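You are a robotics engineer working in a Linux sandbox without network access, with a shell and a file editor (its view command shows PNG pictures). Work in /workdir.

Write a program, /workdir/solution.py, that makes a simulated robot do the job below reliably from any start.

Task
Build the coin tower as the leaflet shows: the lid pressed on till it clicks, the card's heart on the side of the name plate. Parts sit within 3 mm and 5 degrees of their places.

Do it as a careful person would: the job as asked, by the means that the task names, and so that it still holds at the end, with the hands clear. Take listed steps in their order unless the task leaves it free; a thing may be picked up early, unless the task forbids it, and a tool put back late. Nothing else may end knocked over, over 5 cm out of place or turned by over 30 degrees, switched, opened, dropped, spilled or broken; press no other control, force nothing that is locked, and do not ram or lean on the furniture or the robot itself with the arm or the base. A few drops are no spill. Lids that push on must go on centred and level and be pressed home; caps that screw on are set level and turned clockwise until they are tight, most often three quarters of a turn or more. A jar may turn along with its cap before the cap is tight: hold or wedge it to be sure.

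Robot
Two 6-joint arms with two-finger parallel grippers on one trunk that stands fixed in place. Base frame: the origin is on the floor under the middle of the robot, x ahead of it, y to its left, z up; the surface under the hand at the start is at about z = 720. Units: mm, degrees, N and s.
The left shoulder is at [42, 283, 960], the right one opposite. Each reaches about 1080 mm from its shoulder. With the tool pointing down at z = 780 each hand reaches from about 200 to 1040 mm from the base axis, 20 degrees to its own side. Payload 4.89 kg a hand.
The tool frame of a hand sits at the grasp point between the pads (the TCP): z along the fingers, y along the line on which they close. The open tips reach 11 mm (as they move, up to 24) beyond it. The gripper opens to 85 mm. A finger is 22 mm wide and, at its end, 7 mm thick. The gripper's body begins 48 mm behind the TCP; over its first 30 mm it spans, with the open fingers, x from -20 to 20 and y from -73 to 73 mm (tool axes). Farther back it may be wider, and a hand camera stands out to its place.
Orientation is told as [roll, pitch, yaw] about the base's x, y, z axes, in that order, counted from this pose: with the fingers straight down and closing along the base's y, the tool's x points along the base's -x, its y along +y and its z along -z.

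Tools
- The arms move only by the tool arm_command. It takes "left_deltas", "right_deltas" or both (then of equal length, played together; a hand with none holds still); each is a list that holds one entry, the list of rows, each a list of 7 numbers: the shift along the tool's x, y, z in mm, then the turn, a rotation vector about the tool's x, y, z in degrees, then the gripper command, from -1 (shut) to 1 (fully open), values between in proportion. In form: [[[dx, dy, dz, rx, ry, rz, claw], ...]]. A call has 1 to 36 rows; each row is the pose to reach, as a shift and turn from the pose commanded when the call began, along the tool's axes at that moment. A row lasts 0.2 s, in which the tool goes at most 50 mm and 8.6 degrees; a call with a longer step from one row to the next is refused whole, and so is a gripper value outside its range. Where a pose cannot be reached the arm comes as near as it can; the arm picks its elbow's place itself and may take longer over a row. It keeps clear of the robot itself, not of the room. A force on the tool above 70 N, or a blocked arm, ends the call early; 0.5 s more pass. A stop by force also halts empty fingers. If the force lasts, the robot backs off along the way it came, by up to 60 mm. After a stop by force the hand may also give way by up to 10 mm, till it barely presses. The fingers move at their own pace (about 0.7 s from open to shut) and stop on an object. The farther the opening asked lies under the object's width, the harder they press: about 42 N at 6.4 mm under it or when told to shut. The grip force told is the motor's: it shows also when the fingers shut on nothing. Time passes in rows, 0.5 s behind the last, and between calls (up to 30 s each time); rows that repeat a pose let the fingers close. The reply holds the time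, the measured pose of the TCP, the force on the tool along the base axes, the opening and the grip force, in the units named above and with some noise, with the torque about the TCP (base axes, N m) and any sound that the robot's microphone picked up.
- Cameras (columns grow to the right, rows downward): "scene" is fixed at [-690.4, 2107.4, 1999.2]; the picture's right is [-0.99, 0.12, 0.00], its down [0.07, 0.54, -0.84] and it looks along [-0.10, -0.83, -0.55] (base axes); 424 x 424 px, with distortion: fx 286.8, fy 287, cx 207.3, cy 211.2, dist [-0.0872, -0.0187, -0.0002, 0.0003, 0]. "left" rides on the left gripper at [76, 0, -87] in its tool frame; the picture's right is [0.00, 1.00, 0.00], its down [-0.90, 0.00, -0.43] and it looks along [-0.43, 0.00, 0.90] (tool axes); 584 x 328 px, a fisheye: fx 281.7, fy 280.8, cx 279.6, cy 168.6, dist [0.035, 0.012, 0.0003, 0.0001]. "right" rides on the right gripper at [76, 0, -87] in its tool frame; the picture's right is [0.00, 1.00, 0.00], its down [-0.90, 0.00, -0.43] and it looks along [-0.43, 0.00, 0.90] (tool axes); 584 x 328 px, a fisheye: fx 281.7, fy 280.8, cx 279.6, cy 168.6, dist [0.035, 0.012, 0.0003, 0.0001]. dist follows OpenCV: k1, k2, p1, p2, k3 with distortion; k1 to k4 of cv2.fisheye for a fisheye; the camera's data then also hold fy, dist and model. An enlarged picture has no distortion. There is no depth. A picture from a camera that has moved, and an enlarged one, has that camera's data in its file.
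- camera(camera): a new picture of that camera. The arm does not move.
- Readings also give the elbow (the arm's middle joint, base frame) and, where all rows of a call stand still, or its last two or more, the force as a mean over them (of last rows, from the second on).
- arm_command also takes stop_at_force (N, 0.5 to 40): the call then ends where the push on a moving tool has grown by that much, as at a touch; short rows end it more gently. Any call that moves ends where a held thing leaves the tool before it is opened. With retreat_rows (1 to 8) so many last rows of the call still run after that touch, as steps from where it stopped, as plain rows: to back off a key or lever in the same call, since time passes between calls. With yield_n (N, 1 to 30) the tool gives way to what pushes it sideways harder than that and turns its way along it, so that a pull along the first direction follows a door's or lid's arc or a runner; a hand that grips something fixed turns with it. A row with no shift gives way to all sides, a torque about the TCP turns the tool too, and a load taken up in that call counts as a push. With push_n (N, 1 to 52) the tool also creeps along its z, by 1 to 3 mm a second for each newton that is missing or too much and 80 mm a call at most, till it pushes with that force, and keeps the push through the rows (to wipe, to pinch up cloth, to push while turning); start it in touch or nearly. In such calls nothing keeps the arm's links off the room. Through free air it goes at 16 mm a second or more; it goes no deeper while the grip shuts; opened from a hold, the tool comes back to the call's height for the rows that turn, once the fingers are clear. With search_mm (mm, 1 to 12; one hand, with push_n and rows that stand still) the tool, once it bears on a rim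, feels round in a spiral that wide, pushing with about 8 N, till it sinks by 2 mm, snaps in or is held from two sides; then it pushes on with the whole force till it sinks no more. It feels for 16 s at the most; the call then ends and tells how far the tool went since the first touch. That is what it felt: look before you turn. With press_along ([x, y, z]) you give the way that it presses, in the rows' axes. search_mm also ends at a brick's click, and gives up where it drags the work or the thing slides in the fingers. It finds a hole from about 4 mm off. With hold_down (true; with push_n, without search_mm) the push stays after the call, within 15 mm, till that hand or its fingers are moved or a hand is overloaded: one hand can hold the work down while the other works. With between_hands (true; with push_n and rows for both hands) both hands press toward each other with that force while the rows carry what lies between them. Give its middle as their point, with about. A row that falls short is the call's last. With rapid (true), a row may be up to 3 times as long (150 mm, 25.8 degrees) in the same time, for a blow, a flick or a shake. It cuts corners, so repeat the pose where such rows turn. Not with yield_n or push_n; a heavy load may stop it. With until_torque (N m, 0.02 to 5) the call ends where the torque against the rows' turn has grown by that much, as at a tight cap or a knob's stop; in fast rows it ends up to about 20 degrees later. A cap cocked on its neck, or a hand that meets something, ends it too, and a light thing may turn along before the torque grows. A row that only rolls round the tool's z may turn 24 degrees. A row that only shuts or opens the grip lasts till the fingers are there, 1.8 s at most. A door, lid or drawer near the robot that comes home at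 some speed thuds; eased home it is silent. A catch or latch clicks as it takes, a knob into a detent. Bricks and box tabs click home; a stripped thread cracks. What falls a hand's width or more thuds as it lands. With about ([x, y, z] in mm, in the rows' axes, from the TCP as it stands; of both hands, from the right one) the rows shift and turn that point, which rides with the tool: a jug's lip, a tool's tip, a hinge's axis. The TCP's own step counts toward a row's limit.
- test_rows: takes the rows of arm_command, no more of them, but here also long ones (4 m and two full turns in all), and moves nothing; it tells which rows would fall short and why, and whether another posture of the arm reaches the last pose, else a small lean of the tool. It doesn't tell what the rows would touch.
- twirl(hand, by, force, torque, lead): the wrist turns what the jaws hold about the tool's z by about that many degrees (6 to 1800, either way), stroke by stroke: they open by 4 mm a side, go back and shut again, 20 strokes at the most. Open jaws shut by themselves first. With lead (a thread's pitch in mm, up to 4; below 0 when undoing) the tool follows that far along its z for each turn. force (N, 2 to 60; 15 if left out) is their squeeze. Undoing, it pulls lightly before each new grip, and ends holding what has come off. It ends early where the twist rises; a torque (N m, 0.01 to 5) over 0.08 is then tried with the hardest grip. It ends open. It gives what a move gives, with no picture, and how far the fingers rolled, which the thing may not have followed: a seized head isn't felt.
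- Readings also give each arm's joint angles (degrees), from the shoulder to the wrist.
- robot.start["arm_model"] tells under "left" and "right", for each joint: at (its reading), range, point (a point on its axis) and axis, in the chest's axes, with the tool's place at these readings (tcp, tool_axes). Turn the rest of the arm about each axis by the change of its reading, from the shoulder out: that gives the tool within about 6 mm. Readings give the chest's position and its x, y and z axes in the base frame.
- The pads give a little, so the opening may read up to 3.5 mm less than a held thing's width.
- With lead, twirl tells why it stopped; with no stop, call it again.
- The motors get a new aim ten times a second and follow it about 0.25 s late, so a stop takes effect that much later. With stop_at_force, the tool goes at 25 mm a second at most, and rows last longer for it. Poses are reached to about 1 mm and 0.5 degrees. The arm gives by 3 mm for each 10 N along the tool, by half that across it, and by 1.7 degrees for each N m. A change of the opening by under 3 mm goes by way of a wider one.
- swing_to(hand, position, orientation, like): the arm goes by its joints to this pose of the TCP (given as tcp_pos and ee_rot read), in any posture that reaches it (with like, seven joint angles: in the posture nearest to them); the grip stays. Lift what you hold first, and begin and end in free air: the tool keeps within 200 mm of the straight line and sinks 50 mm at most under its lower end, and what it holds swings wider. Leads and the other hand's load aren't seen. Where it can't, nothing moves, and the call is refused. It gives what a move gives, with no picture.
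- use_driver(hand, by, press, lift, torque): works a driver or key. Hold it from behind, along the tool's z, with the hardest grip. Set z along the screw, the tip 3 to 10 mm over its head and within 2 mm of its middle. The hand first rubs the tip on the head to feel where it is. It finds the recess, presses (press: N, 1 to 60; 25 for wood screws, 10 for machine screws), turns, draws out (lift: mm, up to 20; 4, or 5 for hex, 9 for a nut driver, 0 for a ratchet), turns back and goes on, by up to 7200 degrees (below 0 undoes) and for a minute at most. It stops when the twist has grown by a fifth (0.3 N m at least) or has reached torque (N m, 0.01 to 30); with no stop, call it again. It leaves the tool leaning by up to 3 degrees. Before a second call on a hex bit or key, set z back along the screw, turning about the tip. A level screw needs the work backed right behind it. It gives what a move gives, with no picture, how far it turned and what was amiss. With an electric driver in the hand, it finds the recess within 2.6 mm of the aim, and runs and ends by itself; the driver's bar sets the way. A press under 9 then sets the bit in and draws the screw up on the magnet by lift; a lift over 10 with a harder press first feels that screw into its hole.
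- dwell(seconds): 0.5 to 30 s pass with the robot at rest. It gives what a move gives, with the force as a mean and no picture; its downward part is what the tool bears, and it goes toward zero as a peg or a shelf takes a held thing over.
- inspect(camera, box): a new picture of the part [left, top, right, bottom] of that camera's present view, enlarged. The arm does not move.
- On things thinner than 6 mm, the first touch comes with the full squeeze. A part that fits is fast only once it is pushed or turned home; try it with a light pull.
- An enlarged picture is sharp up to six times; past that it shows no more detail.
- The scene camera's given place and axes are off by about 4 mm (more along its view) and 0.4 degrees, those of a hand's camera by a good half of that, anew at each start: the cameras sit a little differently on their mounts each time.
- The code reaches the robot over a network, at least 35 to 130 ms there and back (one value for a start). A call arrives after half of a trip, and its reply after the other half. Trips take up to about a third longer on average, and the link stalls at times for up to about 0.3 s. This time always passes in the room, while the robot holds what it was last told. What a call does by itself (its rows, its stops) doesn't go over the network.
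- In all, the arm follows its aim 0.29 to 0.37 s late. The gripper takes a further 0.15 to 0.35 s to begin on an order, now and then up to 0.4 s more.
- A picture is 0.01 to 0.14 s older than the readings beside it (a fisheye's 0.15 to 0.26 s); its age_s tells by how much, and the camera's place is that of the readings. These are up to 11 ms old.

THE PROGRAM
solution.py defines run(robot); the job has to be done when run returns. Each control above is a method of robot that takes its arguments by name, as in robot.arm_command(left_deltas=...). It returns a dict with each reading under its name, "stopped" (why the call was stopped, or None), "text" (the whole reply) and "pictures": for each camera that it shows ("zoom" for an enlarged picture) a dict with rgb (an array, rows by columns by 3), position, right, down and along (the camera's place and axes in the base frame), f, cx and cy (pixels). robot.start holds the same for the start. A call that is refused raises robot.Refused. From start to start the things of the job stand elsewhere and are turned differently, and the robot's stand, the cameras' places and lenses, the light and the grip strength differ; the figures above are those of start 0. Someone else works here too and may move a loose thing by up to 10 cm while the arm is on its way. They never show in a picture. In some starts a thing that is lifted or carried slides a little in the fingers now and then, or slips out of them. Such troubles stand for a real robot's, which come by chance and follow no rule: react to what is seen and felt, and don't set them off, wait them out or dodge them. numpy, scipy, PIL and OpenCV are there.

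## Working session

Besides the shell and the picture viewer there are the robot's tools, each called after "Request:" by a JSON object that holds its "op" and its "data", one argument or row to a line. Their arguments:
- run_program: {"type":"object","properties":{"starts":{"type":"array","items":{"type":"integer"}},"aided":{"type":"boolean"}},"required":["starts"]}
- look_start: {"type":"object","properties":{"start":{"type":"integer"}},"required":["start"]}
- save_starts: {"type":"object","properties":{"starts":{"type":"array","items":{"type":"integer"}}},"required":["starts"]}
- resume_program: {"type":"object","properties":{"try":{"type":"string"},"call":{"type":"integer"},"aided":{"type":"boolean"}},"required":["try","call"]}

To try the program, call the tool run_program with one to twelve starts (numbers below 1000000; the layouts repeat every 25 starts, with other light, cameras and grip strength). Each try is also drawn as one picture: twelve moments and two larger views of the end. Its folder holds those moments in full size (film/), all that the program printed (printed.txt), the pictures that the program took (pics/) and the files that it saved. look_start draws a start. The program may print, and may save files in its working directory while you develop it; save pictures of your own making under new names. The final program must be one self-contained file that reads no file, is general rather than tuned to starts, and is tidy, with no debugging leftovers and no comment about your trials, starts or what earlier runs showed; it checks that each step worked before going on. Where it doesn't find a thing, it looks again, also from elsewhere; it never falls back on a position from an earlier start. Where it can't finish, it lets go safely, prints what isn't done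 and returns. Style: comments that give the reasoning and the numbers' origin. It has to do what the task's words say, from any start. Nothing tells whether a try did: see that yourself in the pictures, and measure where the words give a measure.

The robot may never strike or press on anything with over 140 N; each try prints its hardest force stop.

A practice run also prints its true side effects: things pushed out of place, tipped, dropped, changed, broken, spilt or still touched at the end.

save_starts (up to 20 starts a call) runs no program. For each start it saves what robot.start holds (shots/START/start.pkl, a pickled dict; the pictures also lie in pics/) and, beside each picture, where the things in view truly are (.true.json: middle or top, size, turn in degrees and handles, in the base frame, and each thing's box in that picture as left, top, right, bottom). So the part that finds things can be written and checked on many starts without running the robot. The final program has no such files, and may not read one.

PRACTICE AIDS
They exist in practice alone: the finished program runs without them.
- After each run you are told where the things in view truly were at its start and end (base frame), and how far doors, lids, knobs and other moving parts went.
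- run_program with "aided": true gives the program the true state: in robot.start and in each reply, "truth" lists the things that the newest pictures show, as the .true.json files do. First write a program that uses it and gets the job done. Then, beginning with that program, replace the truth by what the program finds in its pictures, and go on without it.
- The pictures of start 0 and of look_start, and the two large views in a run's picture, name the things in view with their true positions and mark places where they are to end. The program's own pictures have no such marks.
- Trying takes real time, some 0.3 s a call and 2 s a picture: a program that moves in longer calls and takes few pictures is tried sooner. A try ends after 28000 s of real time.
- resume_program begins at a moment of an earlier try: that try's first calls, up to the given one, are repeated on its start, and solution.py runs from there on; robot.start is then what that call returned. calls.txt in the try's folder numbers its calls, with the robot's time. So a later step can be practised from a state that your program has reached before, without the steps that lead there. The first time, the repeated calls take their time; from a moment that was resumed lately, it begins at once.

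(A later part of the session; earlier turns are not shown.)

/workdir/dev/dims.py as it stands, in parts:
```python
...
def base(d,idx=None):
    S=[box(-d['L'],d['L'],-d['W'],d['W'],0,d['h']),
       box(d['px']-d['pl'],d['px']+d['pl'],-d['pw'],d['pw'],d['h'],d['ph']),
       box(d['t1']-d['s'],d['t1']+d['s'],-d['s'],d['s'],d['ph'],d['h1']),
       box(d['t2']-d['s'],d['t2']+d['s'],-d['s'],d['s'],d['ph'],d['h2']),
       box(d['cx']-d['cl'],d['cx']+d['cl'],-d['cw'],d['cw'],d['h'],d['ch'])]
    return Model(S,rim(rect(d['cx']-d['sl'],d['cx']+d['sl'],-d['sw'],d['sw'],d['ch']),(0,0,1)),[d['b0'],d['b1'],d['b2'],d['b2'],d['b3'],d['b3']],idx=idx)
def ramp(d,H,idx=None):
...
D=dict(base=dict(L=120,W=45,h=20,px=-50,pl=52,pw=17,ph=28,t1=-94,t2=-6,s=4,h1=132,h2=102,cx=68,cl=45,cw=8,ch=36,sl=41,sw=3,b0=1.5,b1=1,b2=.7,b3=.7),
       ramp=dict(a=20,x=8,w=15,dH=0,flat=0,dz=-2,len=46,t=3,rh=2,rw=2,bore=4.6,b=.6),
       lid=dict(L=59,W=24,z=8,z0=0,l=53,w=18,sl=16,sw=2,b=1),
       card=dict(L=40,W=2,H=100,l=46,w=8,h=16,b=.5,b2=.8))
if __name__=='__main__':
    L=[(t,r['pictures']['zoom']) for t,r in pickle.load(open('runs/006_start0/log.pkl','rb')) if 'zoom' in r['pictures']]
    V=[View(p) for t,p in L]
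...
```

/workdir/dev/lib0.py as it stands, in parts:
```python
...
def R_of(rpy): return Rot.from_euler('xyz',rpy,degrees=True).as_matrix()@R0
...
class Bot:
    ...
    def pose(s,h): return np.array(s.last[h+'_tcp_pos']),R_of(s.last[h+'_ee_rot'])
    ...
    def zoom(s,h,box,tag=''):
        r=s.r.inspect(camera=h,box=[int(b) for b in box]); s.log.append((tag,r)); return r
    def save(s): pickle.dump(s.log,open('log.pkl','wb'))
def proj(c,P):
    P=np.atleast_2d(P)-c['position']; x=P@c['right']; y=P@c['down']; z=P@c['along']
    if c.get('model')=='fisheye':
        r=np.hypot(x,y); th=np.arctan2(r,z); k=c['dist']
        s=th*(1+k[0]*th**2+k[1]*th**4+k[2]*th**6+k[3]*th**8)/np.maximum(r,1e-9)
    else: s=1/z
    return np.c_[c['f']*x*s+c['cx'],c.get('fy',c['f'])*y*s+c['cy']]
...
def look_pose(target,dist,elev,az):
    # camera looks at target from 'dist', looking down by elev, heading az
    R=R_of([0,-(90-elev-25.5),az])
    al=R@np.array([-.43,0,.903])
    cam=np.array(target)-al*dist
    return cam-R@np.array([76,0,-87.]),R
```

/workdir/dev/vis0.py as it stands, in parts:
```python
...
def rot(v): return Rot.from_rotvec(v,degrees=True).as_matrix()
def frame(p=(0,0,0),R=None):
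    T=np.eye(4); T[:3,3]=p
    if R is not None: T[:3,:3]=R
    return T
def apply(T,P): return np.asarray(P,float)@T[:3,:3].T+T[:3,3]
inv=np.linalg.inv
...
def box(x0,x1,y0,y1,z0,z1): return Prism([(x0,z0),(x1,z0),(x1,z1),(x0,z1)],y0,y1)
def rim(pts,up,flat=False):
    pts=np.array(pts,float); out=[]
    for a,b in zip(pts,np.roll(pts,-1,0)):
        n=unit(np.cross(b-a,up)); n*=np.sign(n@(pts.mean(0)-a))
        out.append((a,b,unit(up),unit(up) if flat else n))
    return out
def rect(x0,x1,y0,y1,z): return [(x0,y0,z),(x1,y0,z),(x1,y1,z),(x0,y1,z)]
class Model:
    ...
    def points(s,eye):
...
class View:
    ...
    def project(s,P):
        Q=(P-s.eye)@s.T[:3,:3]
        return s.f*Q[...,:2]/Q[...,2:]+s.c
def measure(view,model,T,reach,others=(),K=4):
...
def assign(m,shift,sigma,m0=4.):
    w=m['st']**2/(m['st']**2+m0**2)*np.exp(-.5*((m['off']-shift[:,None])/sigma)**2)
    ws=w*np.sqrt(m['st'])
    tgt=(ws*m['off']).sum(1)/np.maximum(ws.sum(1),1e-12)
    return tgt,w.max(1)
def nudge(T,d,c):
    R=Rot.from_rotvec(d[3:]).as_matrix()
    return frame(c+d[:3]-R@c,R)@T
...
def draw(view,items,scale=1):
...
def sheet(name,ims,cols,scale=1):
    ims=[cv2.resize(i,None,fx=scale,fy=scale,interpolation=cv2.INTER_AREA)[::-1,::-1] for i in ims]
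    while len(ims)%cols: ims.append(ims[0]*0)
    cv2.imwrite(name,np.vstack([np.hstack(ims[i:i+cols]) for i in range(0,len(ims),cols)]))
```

View /workdir/pics/a.png

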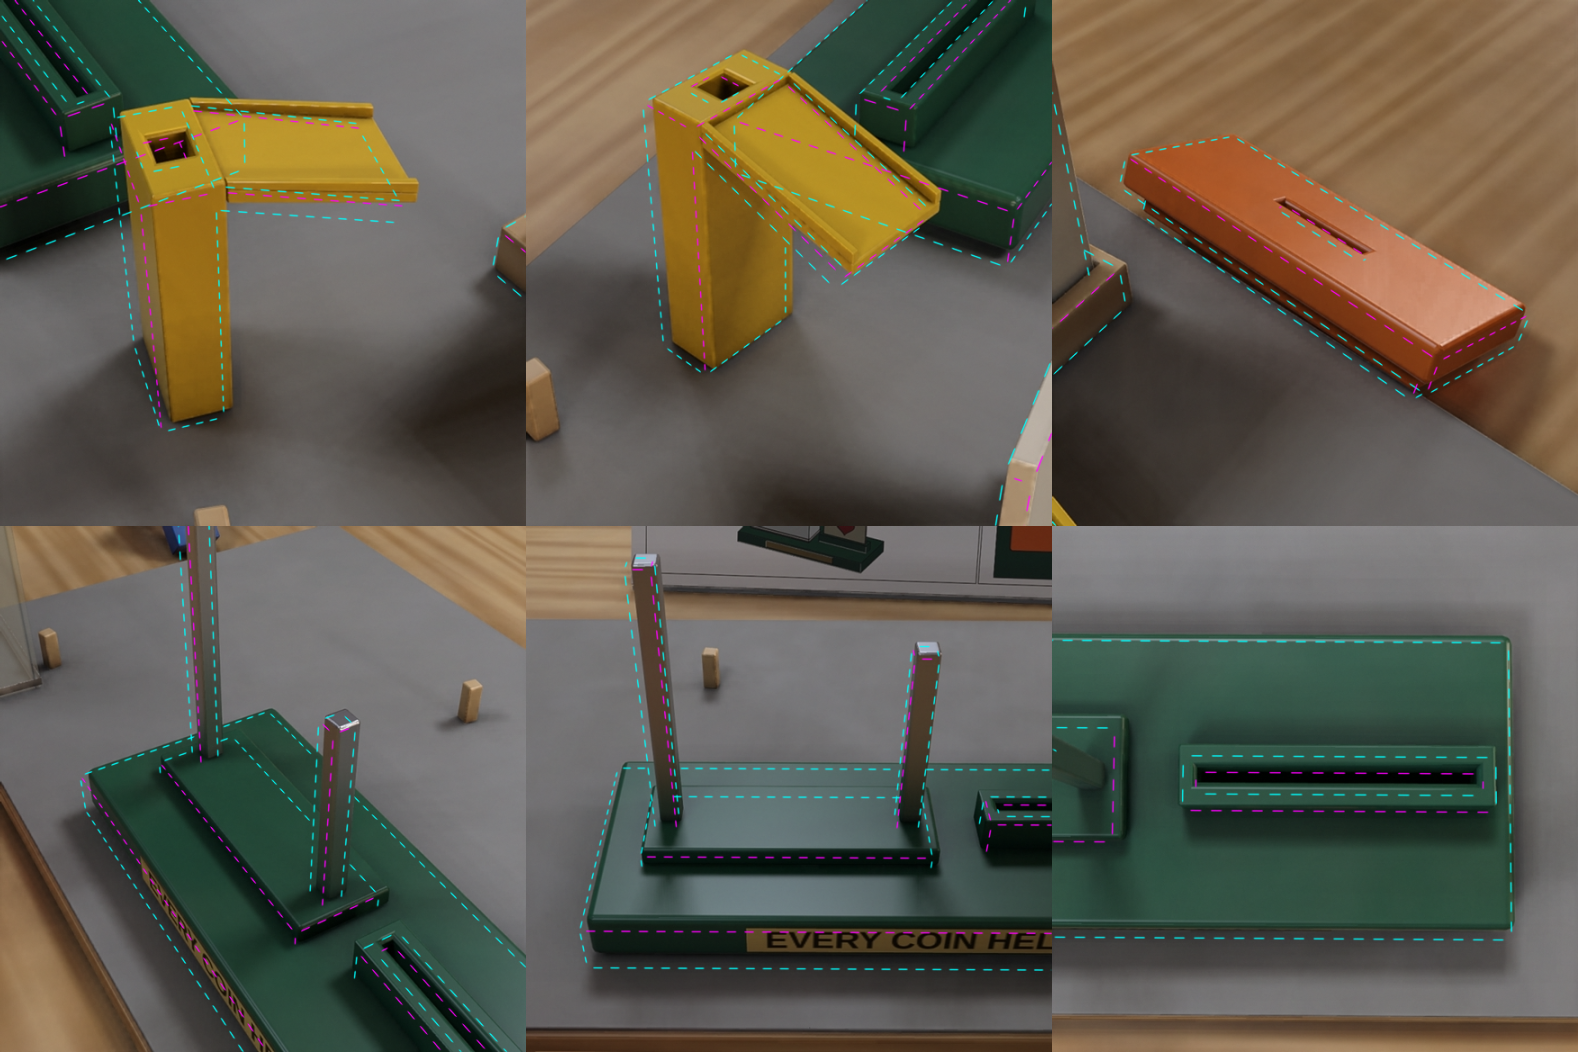

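```bash
cd /workdir; cat > dev/ba.py <<'E'
import sys; sys.path.insert(0,'dev')
from dims import *
np.set_printoptions(precision=2,suppress=True,linewidth=160)
def case(d,idx=None):
    S=[box(-d['L'],d['L'],-d['W'],d['W'],0,d['H'])]
    ln=[]
    for z,e in ((d['z1'],d['e']),(d['z2'],d['e']),(d['z3'],d['e'])): ln+=rim(rect(-d['L']-e,d['L']+e,-d['W']-e,d['W']+e,z),(0,0,1),True)
    return Model(S,ln,0,clear=True,idx=idx)
D['case']=dict(L=57,W=22,H=135,z1=4,z2=121,z3=125,e=0.2)
D['ramp']['a']=16; D['ramp']['dz']=-2
L=[(t,r['pictures']['zoom']) for t,r in pickle.load(open('runs/006_start0/log.pkl','rb')) if 'zoom' in r['pictures']]
V=[View(p) for t,p in L]; hand=[0]*18+[1]*10
Rz=lambda a:rot([0,0,a])
O=dict(base=['base',lambda d,i=None:base(d,i),frame([555,-110,732],Rz(-90))],
 yellow=['ramp',lambda d,i=None:ramp(d,75,i),frame([567,-296,732],Rz(-13))@frame([-22,0,0])],
 card=['card',card,frame([650,-345,732],Rz(-84))],
 lid=['lid',lid,frame([617,-438,735],Rz(178)@rot([-23,0,0]))@frame([0,0,-9.5])],
 blue=['ramp',lambda d,i=None:ramp(d,60,i),frame([669,261,732],Rz(90)@rot([0,44,0]))@frame([-22,0,-30])],
 red=['ramp',lambda d,i=None:ramp(d,45,i),frame([427,30,732],Rz(-168)@rot([0,32,0]))@frame([-22,0,-22.5])],
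 case=['case',case,frame([503,166,732],Rz(88))])
fix=[np.eye(4),np.eye(4)]; fs=[1.,1.]; f0=[v.f for v in V]
keys=[(g,k) for g in D for k in D[g]]
fixed={('base','L'),('base','W'),('base','h1'),('ramp','w'),('lid','L'),('lid','W'),('card','L'),('card','H'),('card','W')}
n0=14+6*len(O); N=n0+len(keys)
for it,sg in enumerate([3,3,2,2,1.5,1,1,1,.7,.7,.5,.5,.4,.4,.3,.3,.3]):
    M={n:o[1](D[o[0]]) for n,o in O.items()}
    Js=[];ms=[]
    for oi,(n,o) in enumerate(O.items()):
        Md={k:o[1]({**D[o[0]],k:v+.01},M[n].idx) for k,v in D[o[0]].items()}
        for vi,v in enumerate(V):
            if n!='base' and L[vi][0]!=n and not(n=='card' and vi<9): continue
            m=measure(v,M[n],o[2],max(2.5*sg,1.5),[(M[k],O[k][2]) for k in O if k not in(n,'case')])
            if not m: continue
            J=np.zeros((len(m['i']),N)); G=m['G']; h=hand[vi]; Rc=v.T[:3,:3]
            J[:,7*h:7*h+6]=-np.c_[G@Rc,np.cross(m['X']-v.eye,G)@Rc]
            Q=(m['X']-v.eye)@Rc; J[:,7*h+6]=np.sum((G@Rc)[:,:2]*Q[:,:2],1)
            J[:,14+6*oi:20+6*oi]=np.c_[G,np.cross(m['X']-o[2][:3,3],G)]
            eye=apply(inv(o[2]),v.eye); P=M[n].points(eye)[0]
            for k in Md: J[:,n0+keys.index((o[0],k))]=np.sum(((Md[k].points(eye)[0]-P)[m['i']]@o[2][:3,:3].T)*G,1)/.01
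            m['v']=np.full(len(G),vi); m['o']=np.full(len(G),oi)
            Js.append(J); ms.append(m)
    J=np.concatenate(Js); m={k:np.concatenate([x[k] for x in ms]) for k in ms[0]}
    pr=np.r_[([.05]*3+[3e3]*3+[1e9 if (it<8 or 'nof' in sys.argv) else 1e3])*2,([.02]*3+[20]*3)*len(O),[1e6 if (k in fixed or it<3) else (300 if k[1]=='flat' else (10 if k[1][0]=='b' else .5)) for k in keys]]
    d=np.zeros(N)
    for _ in range(5):
        t,w0=assign(m,J@d,sg); w=w0*np.where(m['sil'],1,.4)
        d=np.linalg.solve(J.T@(J*w[:,None])+np.diag(pr),J.T@(w*t))
    res=t-J@d
    print(sg,round(w0.mean(),3),round(np.sqrt((w*res**2).sum()/w.sum()),3))
    for h in (0,1): fix[h]=fix[h]@frame(d[7*h:7*h+3],Rot.from_rotvec(d[7*h+3:7*h+6]).as_matrix()); fs[h]*=1+d[7*h+6]
    for vi,v in enumerate(V): v.T=v.told@fix[hand[vi]]; v.f=f0[vi]*fs[hand[vi]]
    for oi,o in enumerate(O.values()): o[2]=nudge(o[2],d[14+6*oi:20+6*oi],o[2][:3,3])
    for j,(g,k) in enumerate(keys): D[g][k]+=d[n0+j]
for h in (0,1): print('mount',fix[h][:3,3],Rot.from_matrix(fix[h][:3,:3]).as_rotvec(degrees=True),fs[h])
for n,o in O.items(): print(n,o[2][:3,3],Rot.from_matrix(o[2][:3,:3]).as_euler('xyz',degrees=True))
for g in D: print(g,{k:round(float(v),2) for k,v in D[g].items()})
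print([(vi,round(float(w0[m['v']==vi].mean()),2),round(float(np.sqrt((w*res**2)[m['v']==vi].sum()/w[m['v']==vi].sum())),2)) for vi in range(28)])
items=[(M[n],O[n][2]) for n in O]
sheet('pics/a.png',[draw(V[i],[(M[n],O[n][2])]) for i,n in ((2,'yellow'),(23,'blue'),(7,'lid'),(12,'base'),(19,'case'),(17,'base'))],3,.9)
pickle.dump((D,{n:o[2] for n,o in O.items()},fix,fs),open('dev/ba.pkl','wb'))
E
time python3 dev/ba.py
```

```text
3 0.855 0.955
3 0.863 0.949
2 0.84 0.665
2 0.848 0.524
1.5 0.837 0.394
1 0.814 0.272
1 0.811 0.267
1 0.822 0.266
0.7 0.793 0.211
0.7 0.792 0.209
0.5 0.752 0.18
0.5 0.75 0.176
0.4 0.716 0.16
0.4 0.718 0.159
0.3 0.667 0.138
0.3 0.666 0.138
0.3 0.673 0.138
mount [ 0.24 -2.36 -1.77] [-0.1   0.16  0.03] 0.9991229925254145
mount [ 0.87  0.02 -2.  ] [0.17 0.49 0.  ] 0.9968557589933877
base [ 555.76 -109.96  731.65] [ -0.07  -0.18 -90.04]
yellow [ 546.54 -291.22  731.59] [ -0.01   0.08 -12.39]
card [ 650.6  -345.16  732.07] [  0.11   0.02 -83.85]
lid [ 618.23 -434.16  726.07] [-23.59  -0.09 178.49]
blue [669.81 225.64 726.07] [ 0.07 43.55 89.66]
red [457.    37.46 725.15] [  -0.25   31.43 -168.34]
case [503.32 166.77 738.12] [ 0.04  0.05 88.21]
base {'L': 120.0, 'W': 45.0, 'h': 23.53, 'px': -49.71, 'pl': 53.3, 'pw': 17.6, 'ph': 30.2, 't1': -93.38, 't2': -5.61, 's': 3.8, 'h1': 132.0, 'h2': 101.65, 'cx': 66.44, 'cl': 45.94, 'cw': 8.94, 'ch': 35.56, 'sl': 40.66, 'sw': 2.33, 'b0': 5.99, 'b1': 0.49, 'b2': 0.28, 'b3': 1.1}
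ramp {'a': 15.45, 'x': 7.97, 'w': 15.0, 'dH': 0.24, 'flat': 0.04, 'dz': -2.77, 'len': 45.63, 't': -0.05, 'rh': 2.81, 'rw': 0.12, 'bore': 4.25, 'b': 0.87}
lid {'L': 59.0, 'W': 24.0, 'z': 6.62, 'z0': -0.05, 'l': 53.38, 'w': 18.99, 'sl': 15.86, 'sw': 1.85, 'b': 2.32}
card {'L': 40.0, 'W': 2.0, 'H': 100.0, 'l': 45.75, 'w': 8.9, 'h': 15.15, 'b': 0.74, 'b2': 0.24}
case {'L': 56.92, 'W': 21.91, 'H': 129.33, 'z1': -0.55, 'z2': 122.02, 'z3': 122.02, 'e': 0.44}
[(0, 0.79, 0.17), (1, 0.82, 0.12), (2, 0.86, 0.09), (3, 0.74, 0.12), (4, 0.72, 0.13), (5, 0.78, 0.14), (6, 0.73, 0.13), (7, 0.81, 0.11), (8, 0.76, 0.15), (9, 0.78, 0.14), (10, 0.76, 0.17), (11, 0.82, 0.12), (12, 0.56, 0.15), (13, 0.57, 0.16), (14, 0.67, 0.14), (15, 0.62, 0.18), (16, 0.73, 0.12), (17, 0.76, 0.13), (18, 0.57, 0.16), (19, 0.59, 0.13), (20, 0.58, 0.15), (21, 0.5, 0.19), (22, 0.78, 0.09), (23, 0.85, 0.1), (24, 0.82, 0.11), (25, 0.82, 0.1), (26, 0.74, 0.09), (27, 0.77, 0.1)]
real	0m10.479s
user	0m12.274s
sys	0m0.244s
```

View /workdir/pics/a.png

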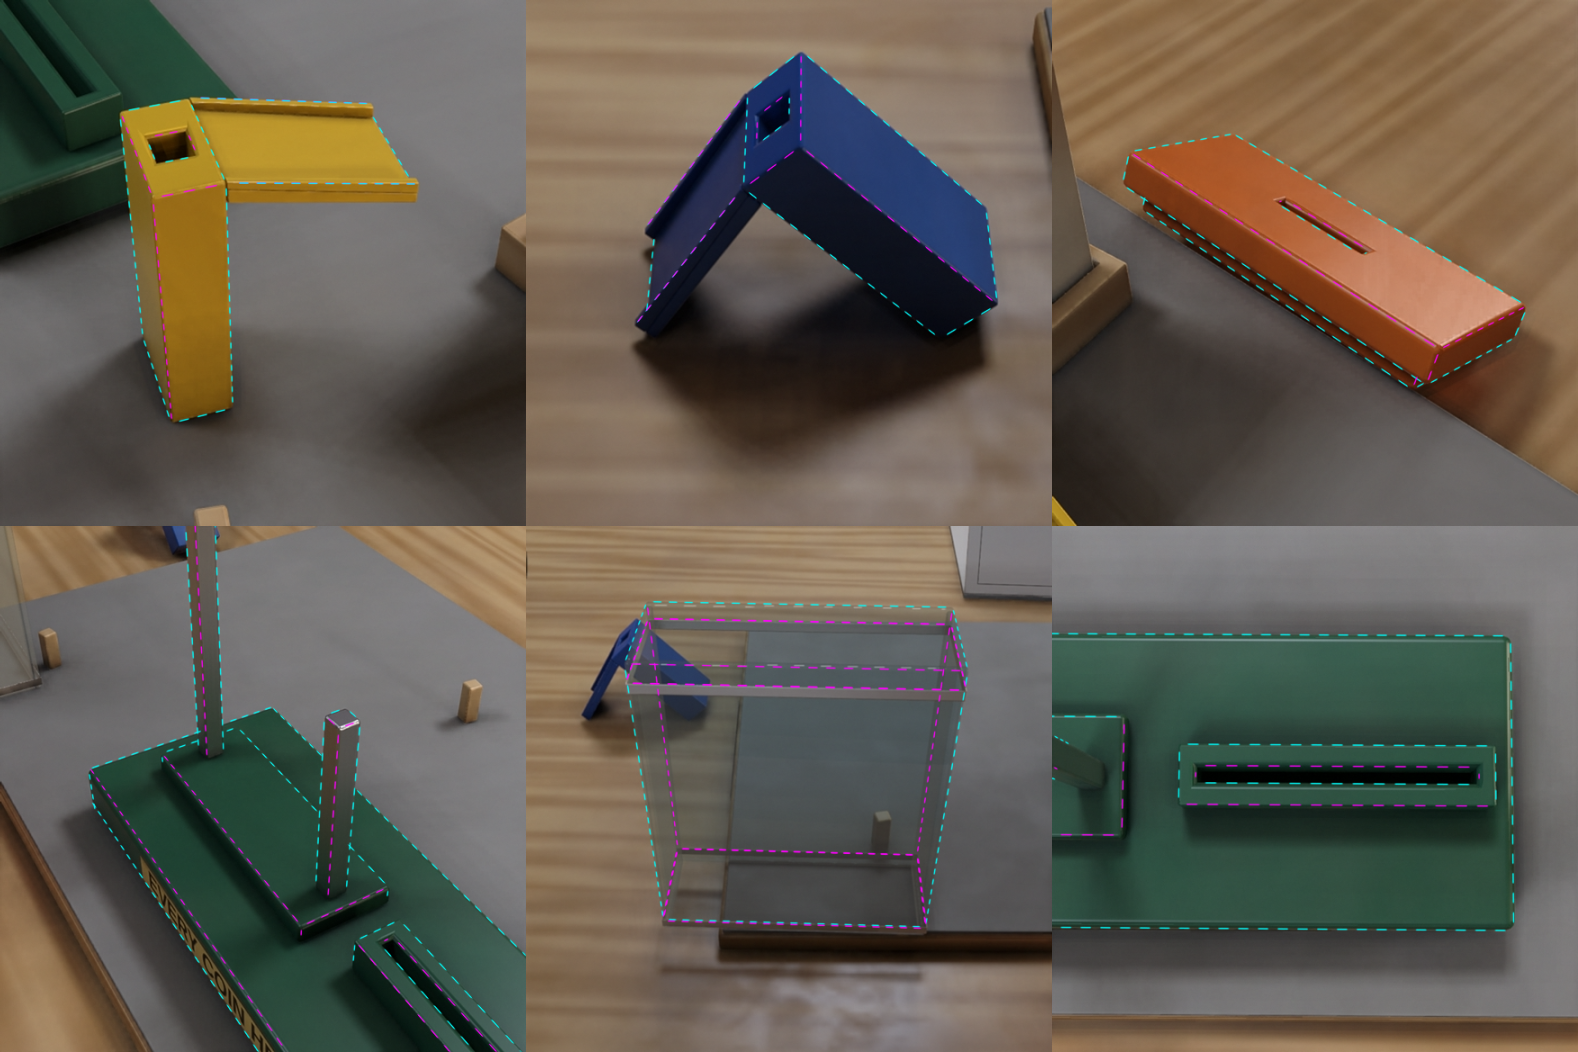

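```bash
cd /workdir; python3 - <<'E'
s=open('dev/ba.py').read()
s=s.replace("D['ramp']['a']=16; D['ramp']['dz']=-2","""D['ramp'].update(a=15,dz=-3,len=45.5,t=3,rh=3,rw=2,bore=4.4,b=.8)
D['base'].update(h=22,ph=30,pl=53.5,pw=18.5,cx=66,cl=46,cw=9,ch=36,sl=40.5,sw=2.5,b0=2,b1=1,b2=.8,b3=1)
D['lid'].update(z=7,l=53.6,w=18.6,b=2); D['card'].update(w=9,h=15); D['case'].update(z1=4,z2=124,z3=128,e=.3)""")
s=s.replace("fixed={","fixed={('base','b0'),('case','H'),('ramp','flat'),('ramp','dH'),").replace("it<3","it<8")
s=s.replace("fix=[np.eye(4),np.eye(4)];","fix=pickle.load(open('dev/ba0.pkl','rb'))[2]\nfor vi,v in enumerate(V): v.T=v.told@fix[hand[vi]]\nfor n,T in pickle.load(open('dev/ba0.pkl','rb'))[1].items(): O[n][2]=T\nO['case'][2][2,3]=732\n").replace("\n fs=","\nfs=")
s=s.replace("[3,3,2,2,1.5,1,1,1,","[1,1,1,.7,.7,.7,.7,.7,")
s=s.replace("sheet('pics/a.png',[draw(V[i],[(M[n],O[n][2])]) for i,n in ((2,'yellow'),(23,'blue'),(7,'lid'),(12,'base'),(19,'case'),(17,'base'))],3,.9)",
"sheet('pics/a.png',[draw(V[i],[(M[n],O[n][2])] if o else [],3)[y*3:y*3+500,x*3:x*3+500] for o in (0,1) for i,n,x,y in ((20,'case',290,270),(21,'case',215,30),(7,'lid',40,140))],3,1)")
open('dev/ba.py','w').write(s)
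E
cp dev/ba.pkl dev/ba0.pkl; python3 dev/ba.py nof | tail -17
```

```text
0.3 0.645 0.148
0.3 0.646 0.148
mount [ 0.41 -2.14 -3.17] [-0.08  0.12  0.02] 0.9999983926004193
mount [ 0.51 -0.06 -4.  ] [0.16 0.56 0.09] 0.9999925724889596
base [ 555.66 -110.14  735.15] [ -0.2   -0.02 -89.99]
yellow [ 546.48 -291.24  731.88] [ -0.03   0.11 -12.41]
card [ 650.67 -345.14  732.21] [  0.06  -0.03 -83.79]
lid [ 618.26 -434.16  726.19] [-23.67  -0.06 178.49]
blue [669.84 225.68 726.12] [-0.02 43.51 89.55]
red [457.1   37.42 725.27] [  -0.22   31.55 -168.47]
case [503.39 166.99 732.68] [-0.01 -0.09 88.22]
base {'L': 120.0, 'W': 45.0, 'h': 18.21, 'px': -49.92, 'pl': 53.41, 'pw': 18.0, 'ph': 26.93, 't1': -93.86, 't2': -5.82, 's': 3.86, 'h1': 132.0, 'h2': 98.67, 'cx': 66.23, 'cl': 45.93, 'cw': 9.05, 'ch': 32.46, 'sl': 40.4, 'sw': 2.27, 'b0': 2.0, 'b1': 0.69, 'b2': 0.54, 'b3': 1.32}
ramp {'a': 15.28, 'x': 7.93, 'w': 15.0, 'dH': 0.0, 'flat': -0.0, 'dz': -2.92, 'len': 45.95, 't': 2.75, 'rh': 2.99, 'rw': 1.98, 'bore': 4.27, 'b': 0.59}
lid {'L': 59.0, 'W': 24.0, 'z': 6.75, 'z0': 0.06, 'l': 53.35, 'w': 18.93, 'sl': 15.98, 'sw': 1.9, 'b': 1.92}
card {'L': 40.0, 'W': 2.0, 'H': 100.0, 'l': 45.82, 'w': 9.06, 'h': 15.29, 'b': 0.66, 'b2': 0.57}
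case {'L': 57.13, 'W': 21.95, 'H': 135.0, 'z1': 4.74, 'z2': 123.29, 'z3': 127.62, 'e': 0.46}
[(0, 0.65, 0.19), (1, 0.82, 0.13), (2, 0.82, 0.11), (3, 0.75, 0.12), (4, 0.73, 0.14), (5, 0.79, 0.14), (6, 0.73, 0.13), (7, 0.8, 0.12), (8, 0.75, 0.14), (9, 0.79, 0.13), (10, 0.81, 0.13), (11, 0.79, 0.13), (12, 0.59, 0.17), (13, 0.62, 0.17), (14, 0.69, 0.14), (15, 0.53, 0.21), (16, 0.76, 0.14), (17, 0.76, 0.13), (18, 0.48, 0.16), (19, 0.55, 0.16), (20, 0.5, 0.17), (21, 0.42, 0.22), (22, 0.8, 0.11), (23, 0.74, 0.12), (24, 0.82, 0.11), (25, 0.82, 0.09), (26, 0.76, 0.08), (27, 0.76, 0.1)]
```

View /workdir/pics/a.png

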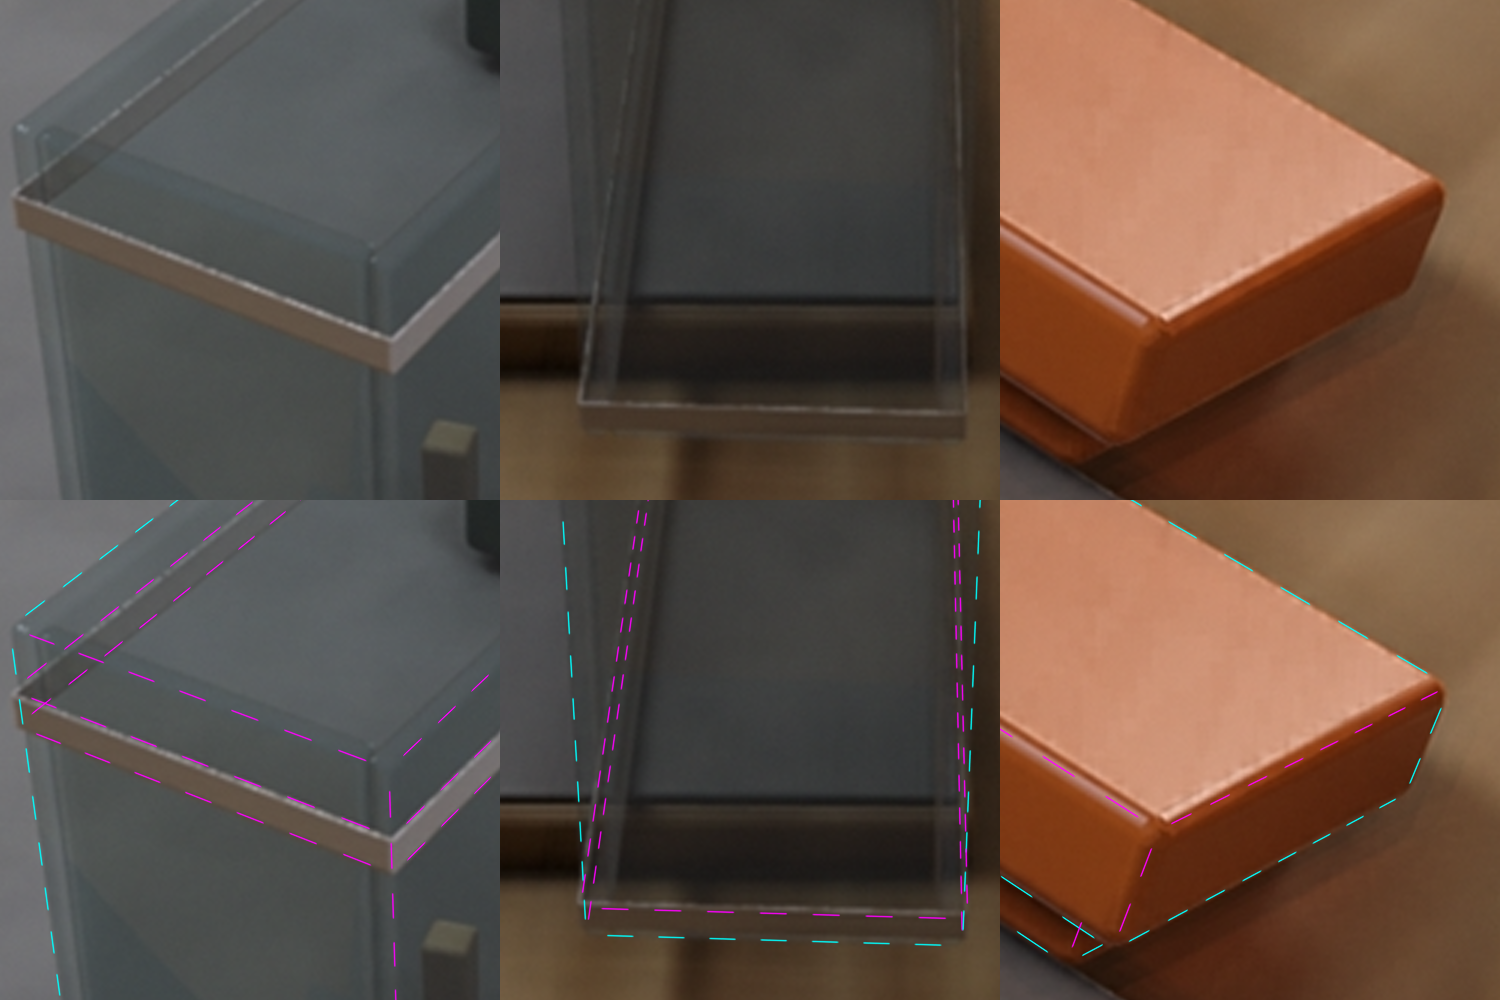

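```bash
cd /workdir; cat dev/lib0.py > solution.py; cat >> solution.py <<'E'
import time
def run(robot):
    b=Bot(robot)
    def go(*a,**k):
        t=time.time(); b.go(*a,**k); t1=time.time(); b.log.append(('mv',b.last)); b.last=robot.dwell(seconds=1.0); b.log.append(('dw',b.last)); print('   ',b.last[a[0]+'_tcp_pos'],b.last[a[0]+'_ee_rot'],b.last['t'],round(t1-t,1),round(time.time()-t1,1))
    go('right',[500,-200,900],R_of([0,0,0]))
    c=np.array([500,-200,1030])
    p,R=look_pose(c+[0,0,60],480,-5,-90)
    go('left',[500,300,1050],R_of([0,0,-90]))
    go('left',p,R)
    def z():
        t=time.time()
        cam=b.cam('left')['pictures']['left']; q=proj(cam,c)[0]; w=95; t1=time.time()
        b.zoom('left',[q[0]-w,q[1]-w,q[0]+w,q[1]+w],'z'); print('pic',t1-t,time.time()-t1)
    z()
    go('right',[500,-200,900],R_of([0,0,-90])); z()
    go('right',[500,-200,900],R_of([0,0,90]),claw=-1); z()
    go('right',[500,-200,900],R_of([0,0,90]),claw=-0.3); z()
    print(robot.test_rows(right_deltas=[[[0,0,0,0,0,-100,0],[0,0,0,0,0,-170,0]]])['text'])
    b.save()
E
```

```text
(no output)
```

Request:
{"op": "run_program", "data": {
  "starts": [5],
  "aided": true
}}

```text
start 5: the program ran to its end; ended at 28 s after 21 calls; force stops 0; side effects: none; picture: runs/007_start5/film.png
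truly, at the start (base frame, mm): red coin ramp middle [878.0, 269.0, 754.0], turned 98.0 degrees; yellow coin ramp middle [665.0, -164.0, 769.0], turned -108.0 degrees; blue coin ramp middle [650.0, 355.0, 762.0], turned 65.0 degrees; clear case middle [772.0, 246.0, 799.0], turned -5.0 degrees; heart card middle [800.0, -195.0, 782.0], turned -84.0 degrees; slotted lid middle [840.0, -40.0, 741.0], turned -97.0 degrees; coin tower base middle [705.0, 40.0, 798.0], turned -90.0 degrees; grey job board middle [770.0, 40.0, 736.0], turned -90.0 degrees
truly, at the end (base frame, mm): yellow coin ramp middle [665.0, -164.0, 769.0], turned -108.0 degrees; blue coin ramp middle [650.0, 355.0, 762.0], turned 65.0 degrees; clear case middle [772.0, 246.0, 799.0], turned -5.0 degrees; heart card middle [800.0, -195.0, 782.0], turned -84.0 degrees; slotted lid middle [840.0, -40.0, 741.0], turned -97.0 degrees; coin tower base middle [705.0, 40.0, 798.0], turned -90.0 degrees; grey job board middle [770.0, 40.0, 736.0], turned -90.0 degrees
go right [ 500 -200  900] [0. 0. 0.] -> [500.4, -200.1, 902.0] [0.1, 0.0, -0.1] None []
    [500.2, -200.1, 901.8] [0.0, 0.0, -0.1] 3.2 0.7 0.6
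go left [ 500  300 1050] [  0.   0. -90.] -> [499.6, 298.6, 1050.1] [0.1, -0.2, -90.0] None []
    [499.8, 298.6, 1050.1] [0.0, -0.2, -89.9] 8.0 1.3 1.2
go left [ 500.  170. 1089.] [  0. -70. -90.] -> [500.4, 172.4, 1088.4] [0.8, -69.1, -91.0] None []
    [500.3, 172.4, 1088.3] [0.7, -69.1, -91.0] 12.2 1.0 0.6
pic 2.482607126235962 3.6491525173187256
go right [ 500 -200  900] [  0.   0. -90.] -> [500.3, -199.7, 898.3] [-0.1, 0.0, -89.7] None []
    [500.3, -199.6, 898.3] [-0.1, 0.0, -89.6] 17.3 1.3 0.6
pic 1.632462501525879 1.72035813331604
go right [ 500 -200  900] [ 0.  0. 90.] -> [500.4, -200.6, 900.4] [0.1, -0.1, 89.9] None []
    [500.4, -200.6, 900.4] [0.1, -0.1, 89.9] 24.5 3.0 1.3
pic 1.3622498512268066 1.6759099960327148
go right [ 500 -200  900] [ 0.  0. 90.] -> [499.5, -199.9, 900.3] [0.1, -0.1, 89.9] None []
    [499.5, -199.9, 900.3] [0.1, -0.1, 89.9] 28.1 0.8 0.6
pic 1.6887547969818115 1.6450471878051758
right hand would fall short: row 1, 2 (row 1: joint 6 at its end (1 is at the shoulder); short by 2.0 mm and 3.0 degrees; another posture of the arm reaches the last pose)
```

```bash
cd /workdir; cat > dev/gr.py <<'E'
import sys; sys.path.insert(0,'dev')
from vis0 import *
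from lib0 import R_of
import pickle
np.set_printoptions(precision=2,suppress=True,linewidth=160)
L=pickle.load(open('runs/007_start5/log.pkl','rb'))
ims=[]
for t,r in L:
    if t=='dw': last=r; print(r['left_joint angles'],r['right_joint angles'],r['right_gripper_width'],r['right_ft_force'],r['left_ft_force'],r['left_ft_torque'])
    if t=='z':
        v=View(r['pictures']['zoom']); im=v.rgb[::-1,::-1,::-1].copy(); im=(255*(im/255)**.6).astype(np.uint8)
        im=cv2.resize(im,None,fx=1.5,fy=1.5)
        p=np.array(last['right_tcp_pos'])
        M=inv(frame(last['left_tcp_pos'],R_of(last['left_ee_rot'])))@v.T; print(M[:3])
        for x in range(-120,121,20):
            for z in range(-20,321,20):
                q=(583-v.project(p+[x,0,z]))*1.5; cv2.circle(im,(int(q[0]),int(q[1])),2 if (x%100==0 or z%100==0) else 1,(0,0,255) if (x==0 or z==0) else (0,255,0),-1)
        ims.append(im[60:800,190:690])
cv2.imwrite('pics/a.png',np.hstack(ims[:2]+ims[3:]))
E
python3 dev/gr.py
```

```text
[-4.7, 16.1, 0.0, 88.2, 104.3, 90.0, -4.7] [10.7, 8.2, 0.0, 118.9, 127.2, 90.0, 10.8] 85.2 [-0.5, 0.2, 0.9] [-0.1, 0.8, 0.3] [0.04, -0.01, 0.02]
[-1.8, -6.1, 0.0, 109.4, 103.3, 89.8, -91.7] [10.7, 8.3, 0.0, 118.9, 127.2, 90.0, 10.8] 85.2 [-0.1, 0.3, -0.3] [-0.3, -0.4, -0.5] [0.0, -0.01, 0.0]
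[-14.9, -3.0, 0.0, 116.1, 78.7, 25.6, -127.4] [10.7, 8.3, 0.0, 118.9, 127.2, 90.0, 10.8] 85.2 [-0.7, 0.4, 0.2] [-0.5, -0.4, 0.1] [0.0, -0.02, -0.03]
[[  0.    -0.9   -0.43  75.38]
 [  1.    -0.     0.    -0.02]
 [ -0.    -0.43   0.9  -86.4 ]]
[-14.9, -3.0, 0.0, 116.1, 78.7, 25.6, -127.4] [10.8, 8.7, 0.0, 119.0, 127.6, 90.0, 100.4] 85.2 [0.7, 0.2, 0.2] [0.1, -0.1, -0.3] [0.05, 0.04, -0.04]
[[  0.    -0.9   -0.43  75.41]
 [  1.    -0.     0.    -0.02]
 [ -0.    -0.43   0.9  -86.49]]
[-14.9, -3.0, 0.0, 116.1, 78.7, 25.6, -127.4] [10.6, 8.4, 0.0, 119.0, 127.3, 89.9, -79.2] 0.0 [-0.1, 0.1, 0.2] [0.4, -0.4, 0.7] [-0.05, -0.01, -0.01]
[[  0.    -0.9   -0.43  75.38]
 [  1.    -0.     0.    -0.02]
 [ -0.    -0.43   0.9  -86.4 ]]
[-14.9, -3.0, 0.0, 116.1, 78.7, 25.6, -127.4] [10.8, 8.3, 0.0, 119.0, 127.3, 89.9, -79.1] 30.2 [0.0, -0.2, 0.2] [0.3, -0.1, 0.6] [0.02, 0.0, 0.01]
[[  0.    -0.9   -0.43  75.41]
 [  1.    -0.     0.    -0.02]
 [ -0.    -0.43   0.9  -86.49]]
```

View /workdir/pics/a.png

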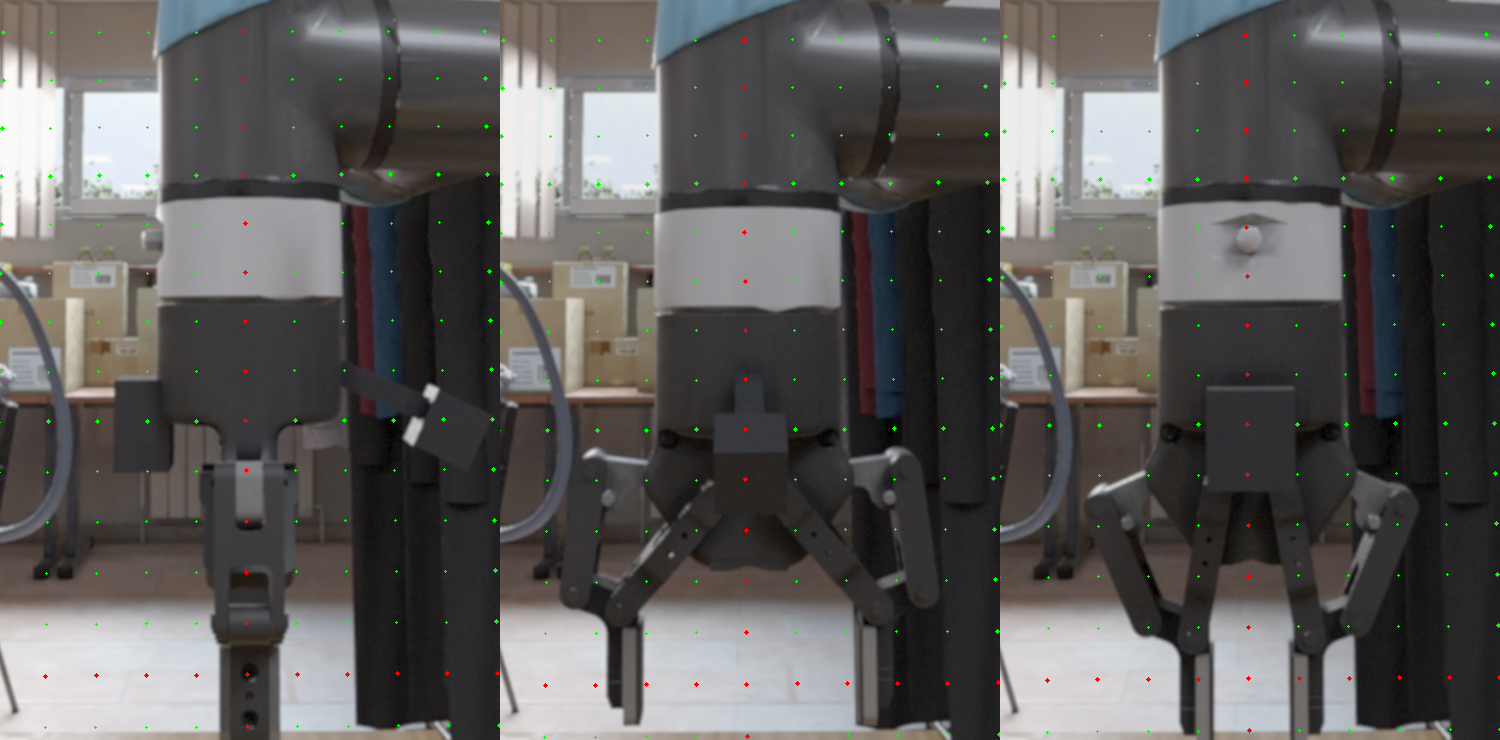

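```bash
cd /workdir; cat dev/lib0.py > solution.py; cat >> solution.py <<'E'
def run(robot):
    np.set_printoptions(precision=2,suppress=True)
    b=Bot(robot); h='left'
    R=R_of([0,-35,-90]); p=np.array([600,150,1000.])
    b.go(h,p,R)
    def step(d,rv=(0,0,0),n=1,hold=2,**kw):
        p0,Ra=b.pose(h); dd=Ra.T@np.array(d,float); rv=np.array(rv,float); r=Ra.T@rv
        rows=[[*(dd*k/n),*(r*k/n),1.] for k in range(1,n+1)]; rows+=rows[-1:]*hold
        b.last=robot.arm_command(left_deltas=[[[float(x) for x in r] for r in rows]],**kw)
        p1,Rb=b.pose(h)
        print('ask',np.array(d),rv,'err',p1-p0-d,Rot.from_matrix(Rb@Ra.T).as_rotvec(degrees=True)-rv,b.last['t'],b.last['stopped'],kw)
    def servo():
        for i in range(4):
            p1,Rb=b.pose(h); step(p-p1,Rot.from_matrix(R@Rb.T).as_rotvec(degrees=True))
    step([0,0,0]);step([0,0,0]); servo()
    for i in range(3): step([.3,0,0])
    for i in range(3): step([-.3,0,0])
    for i in range(3): step([0,.3,0])
    for i in range(3): step([0,-.3,0])
    for i in range(5): step([0,0,-4],n=2)
    for i in range(2): step([0,0,-30],n=6,stop_at_force=3)
    for i in range(2): step([0,0,80],n=6); step([0,0,-80],n=6)
    for i in range(2): step([0,0,10],n=6,stop_at_force=1.5)
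    print(b.last['text'])
E
```

```text
(no output)
```

Request:
{"op": "run_program", "data": {
  "starts": [5],
  "aided": true
}}

```text
start 5: the program ran to its end; ended at 56 s after 32 calls; force stops 0; side effects: none; picture: runs/008_start5/film.png
truly, at the start (base frame, mm): red coin ramp middle [878.0, 269.0, 754.0], turned 98.0 degrees; yellow coin ramp middle [665.0, -164.0, 769.0], turned -108.0 degrees; blue coin ramp middle [650.0, 355.0, 762.0], turned 65.0 degrees; clear case middle [772.0, 246.0, 799.0], turned -5.0 degrees; heart card middle [800.0, -195.0, 782.0], turned -84.0 degrees; slotted lid middle [840.0, -40.0, 741.0], turned -97.0 degrees; coin tower base middle [705.0, 40.0, 798.0], turned -90.0 degrees; grey job board middle [770.0, 40.0, 736.0], turned -90.0 degrees
truly, at the end (base frame, mm): red coin ramp middle [878.0, 269.0, 754.0], turned 98.0 degrees; yellow coin ramp middle [665.0, -164.0, 769.0], turned -108.0 degrees; blue coin ramp middle [650.0, 355.0, 762.0], turned 65.0 degrees; clear case middle [772.0, 246.0, 799.0], turned -5.0 degrees; heart card middle [800.0, -195.0, 782.0], turned -84.0 degrees; slotted lid middle [840.0, -40.0, 741.0], turned -97.0 degrees; coin tower base middle [705.0, 40.0, 798.0], turned -90.0 degrees; grey job board middle [770.0, 40.0, 736.0], turned -90.0 degrees
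 None {}
ask [-0.3  0.   0. ] [0. 0. 0.] err [-0.5 -0.6  0.2] [0. 0. 0.] 17.3 None {}
ask [-0.3  0.   0. ] [0. 0. 0.] err [-0.1  0.3 -0.1] [0. 0. 0.] 18.7 None {}
ask [-0.3  0.   0. ] [0. 0. 0.] err [0.3 0.  0. ] [0. 0. 0.] 20.1 None {}
ask [0.  0.3 0. ] [0. 0. 0.] err [ 0.  -0.3  1. ] [0. 0. 0.] 21.5 None {}
ask [0.  0.3 0. ] [0. 0. 0.] err [0.2 0.3 0. ] [0. 0. 0.] 22.9 None {}
ask [0.  0.3 0. ] [0. 0. 0.] err [ 0.  -0.3  0. ] [0. 0. 0.] 24.3 None {}
ask [ 0.  -0.3  0. ] [0. 0. 0.] err [-0.2  0.2 -1.1] [0. 0. 0.] 25.7 None {}
ask [ 0.  -0.3  0. ] [0. 0. 0.] err [0.  0.3 0. ] [0. 0. 0.] 27.1 None {}
ask [ 0.  -0.3  0. ] [0. 0. 0.] err [0.  0.3 0. ] [0. 0. 0.] 28.6 None {}
ask [ 0  0 -4] [0. 0. 0.] err [1.  0.1 0.3] [0. 0. 0.] 30.2 None {}
ask [ 0  0 -4] [0. 0. 0.] err [-1.2 -0.1 -0.5] [0. 0. 0.] 31.8 None {}
ask [ 0  0 -4] [0. 0. 0.] err [0.1 0.2 0.9] [0. 0. 0.] 33.4 None {}
ask [ 0  0 -4] [0. 0. 0.] err [ 0.6 -0.6 -0.2] [0. 0. 0.] 35.0 None {}
ask [ 0  0 -4] [0. 0. 0.] err [-0.6  0.  -0.2] [0. 0. 0.] 36.6 None {}
ask [  0   0 -30] [0. 0. 0.] err [-0.5  1.  -0.2] [0. 0. 0.] 39.1 None {'stop_at_force': 3}
ask [  0   0 -30] [0. 0. 0.] err [ 0.3 -0.9  0.1] [0. 0. 0.] 41.5 None {'stop_at_force': 3}
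ask [ 0  0 80] [0. 0. 0.] err [0.1 0.2 0.3] [0. 0. 0.] 43.9 None {}
ask [  0   0 -80] [0. 0. 0.] err [ 1.  -0.3  0.2] [0. 0. 0.] 46.3 None {}
ask [ 0  0 80] [0. 0. 0.] err [0.5 0.1 0.4] [0. 0. 0.] 48.7 None {}
ask [  0   0 -80] [0. 0. 0.] err [-0.2  0.  -1.3] [0. 0. 0.] 51.1 None {}
ask [ 0  0 10] [0. 0. 0.] err [-0.1  0.   1.1] [0. 0. 0.] 53.5 None {'stop_at_force': 1.5}
ask [ 0  0 10] [0. 0. 0.] err [-1.   0.3 -0.6] [0. 0. 0.] 55.9 None {'stop_at_force': 1.5}
t: 55.9
left_tcp_pos: [600.2, 150.4, 939.8]
left_ee_rot: [0.0, -35.3, -89.9]
left_ft_force: [-0.1, -0.9, -0.1]
left_mean force: [0.21, -0.13, 0.16]
left_ft_torque: [-0.03, 0.01, 0.0]
left_gripper_width: 85.2
left_finger_force: 0.0
left_joint angles: [-0.4, 16.6, 0.0, 109.3, 125.6, 54.7, -90.4]
left_elbow: [181.4, 413.1, 1369.7]
right_tcp_pos: [533.7, -170.9, 1034.5]
right_ee_rot: [0.0, 0.0, -0.1]
right_ft_force: [0.1, -0.7, 0.0]
right_mean force: [0.01, -0.19, -0.01]
right_ft_torque: [0.01, -0.02, 0.04]
right_gripper_width: 85.2
right_finger_force: 0.0
right_joint angles: [13.2, 5.5, 0.0, 100.3, 105.8, 90.0, 13.3]
right_elbow: [97.0, -404.3, 1381.3]
left joints allow a turn about the tool's z of: [80.0, -260.0]
chest position: [-0.3, 0.0, 960.1]
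chest axes: [[1.0, 0.0, 0.0], [0.0, 1.0, 0.0], [0.0, 0.0, 1.0]]
```

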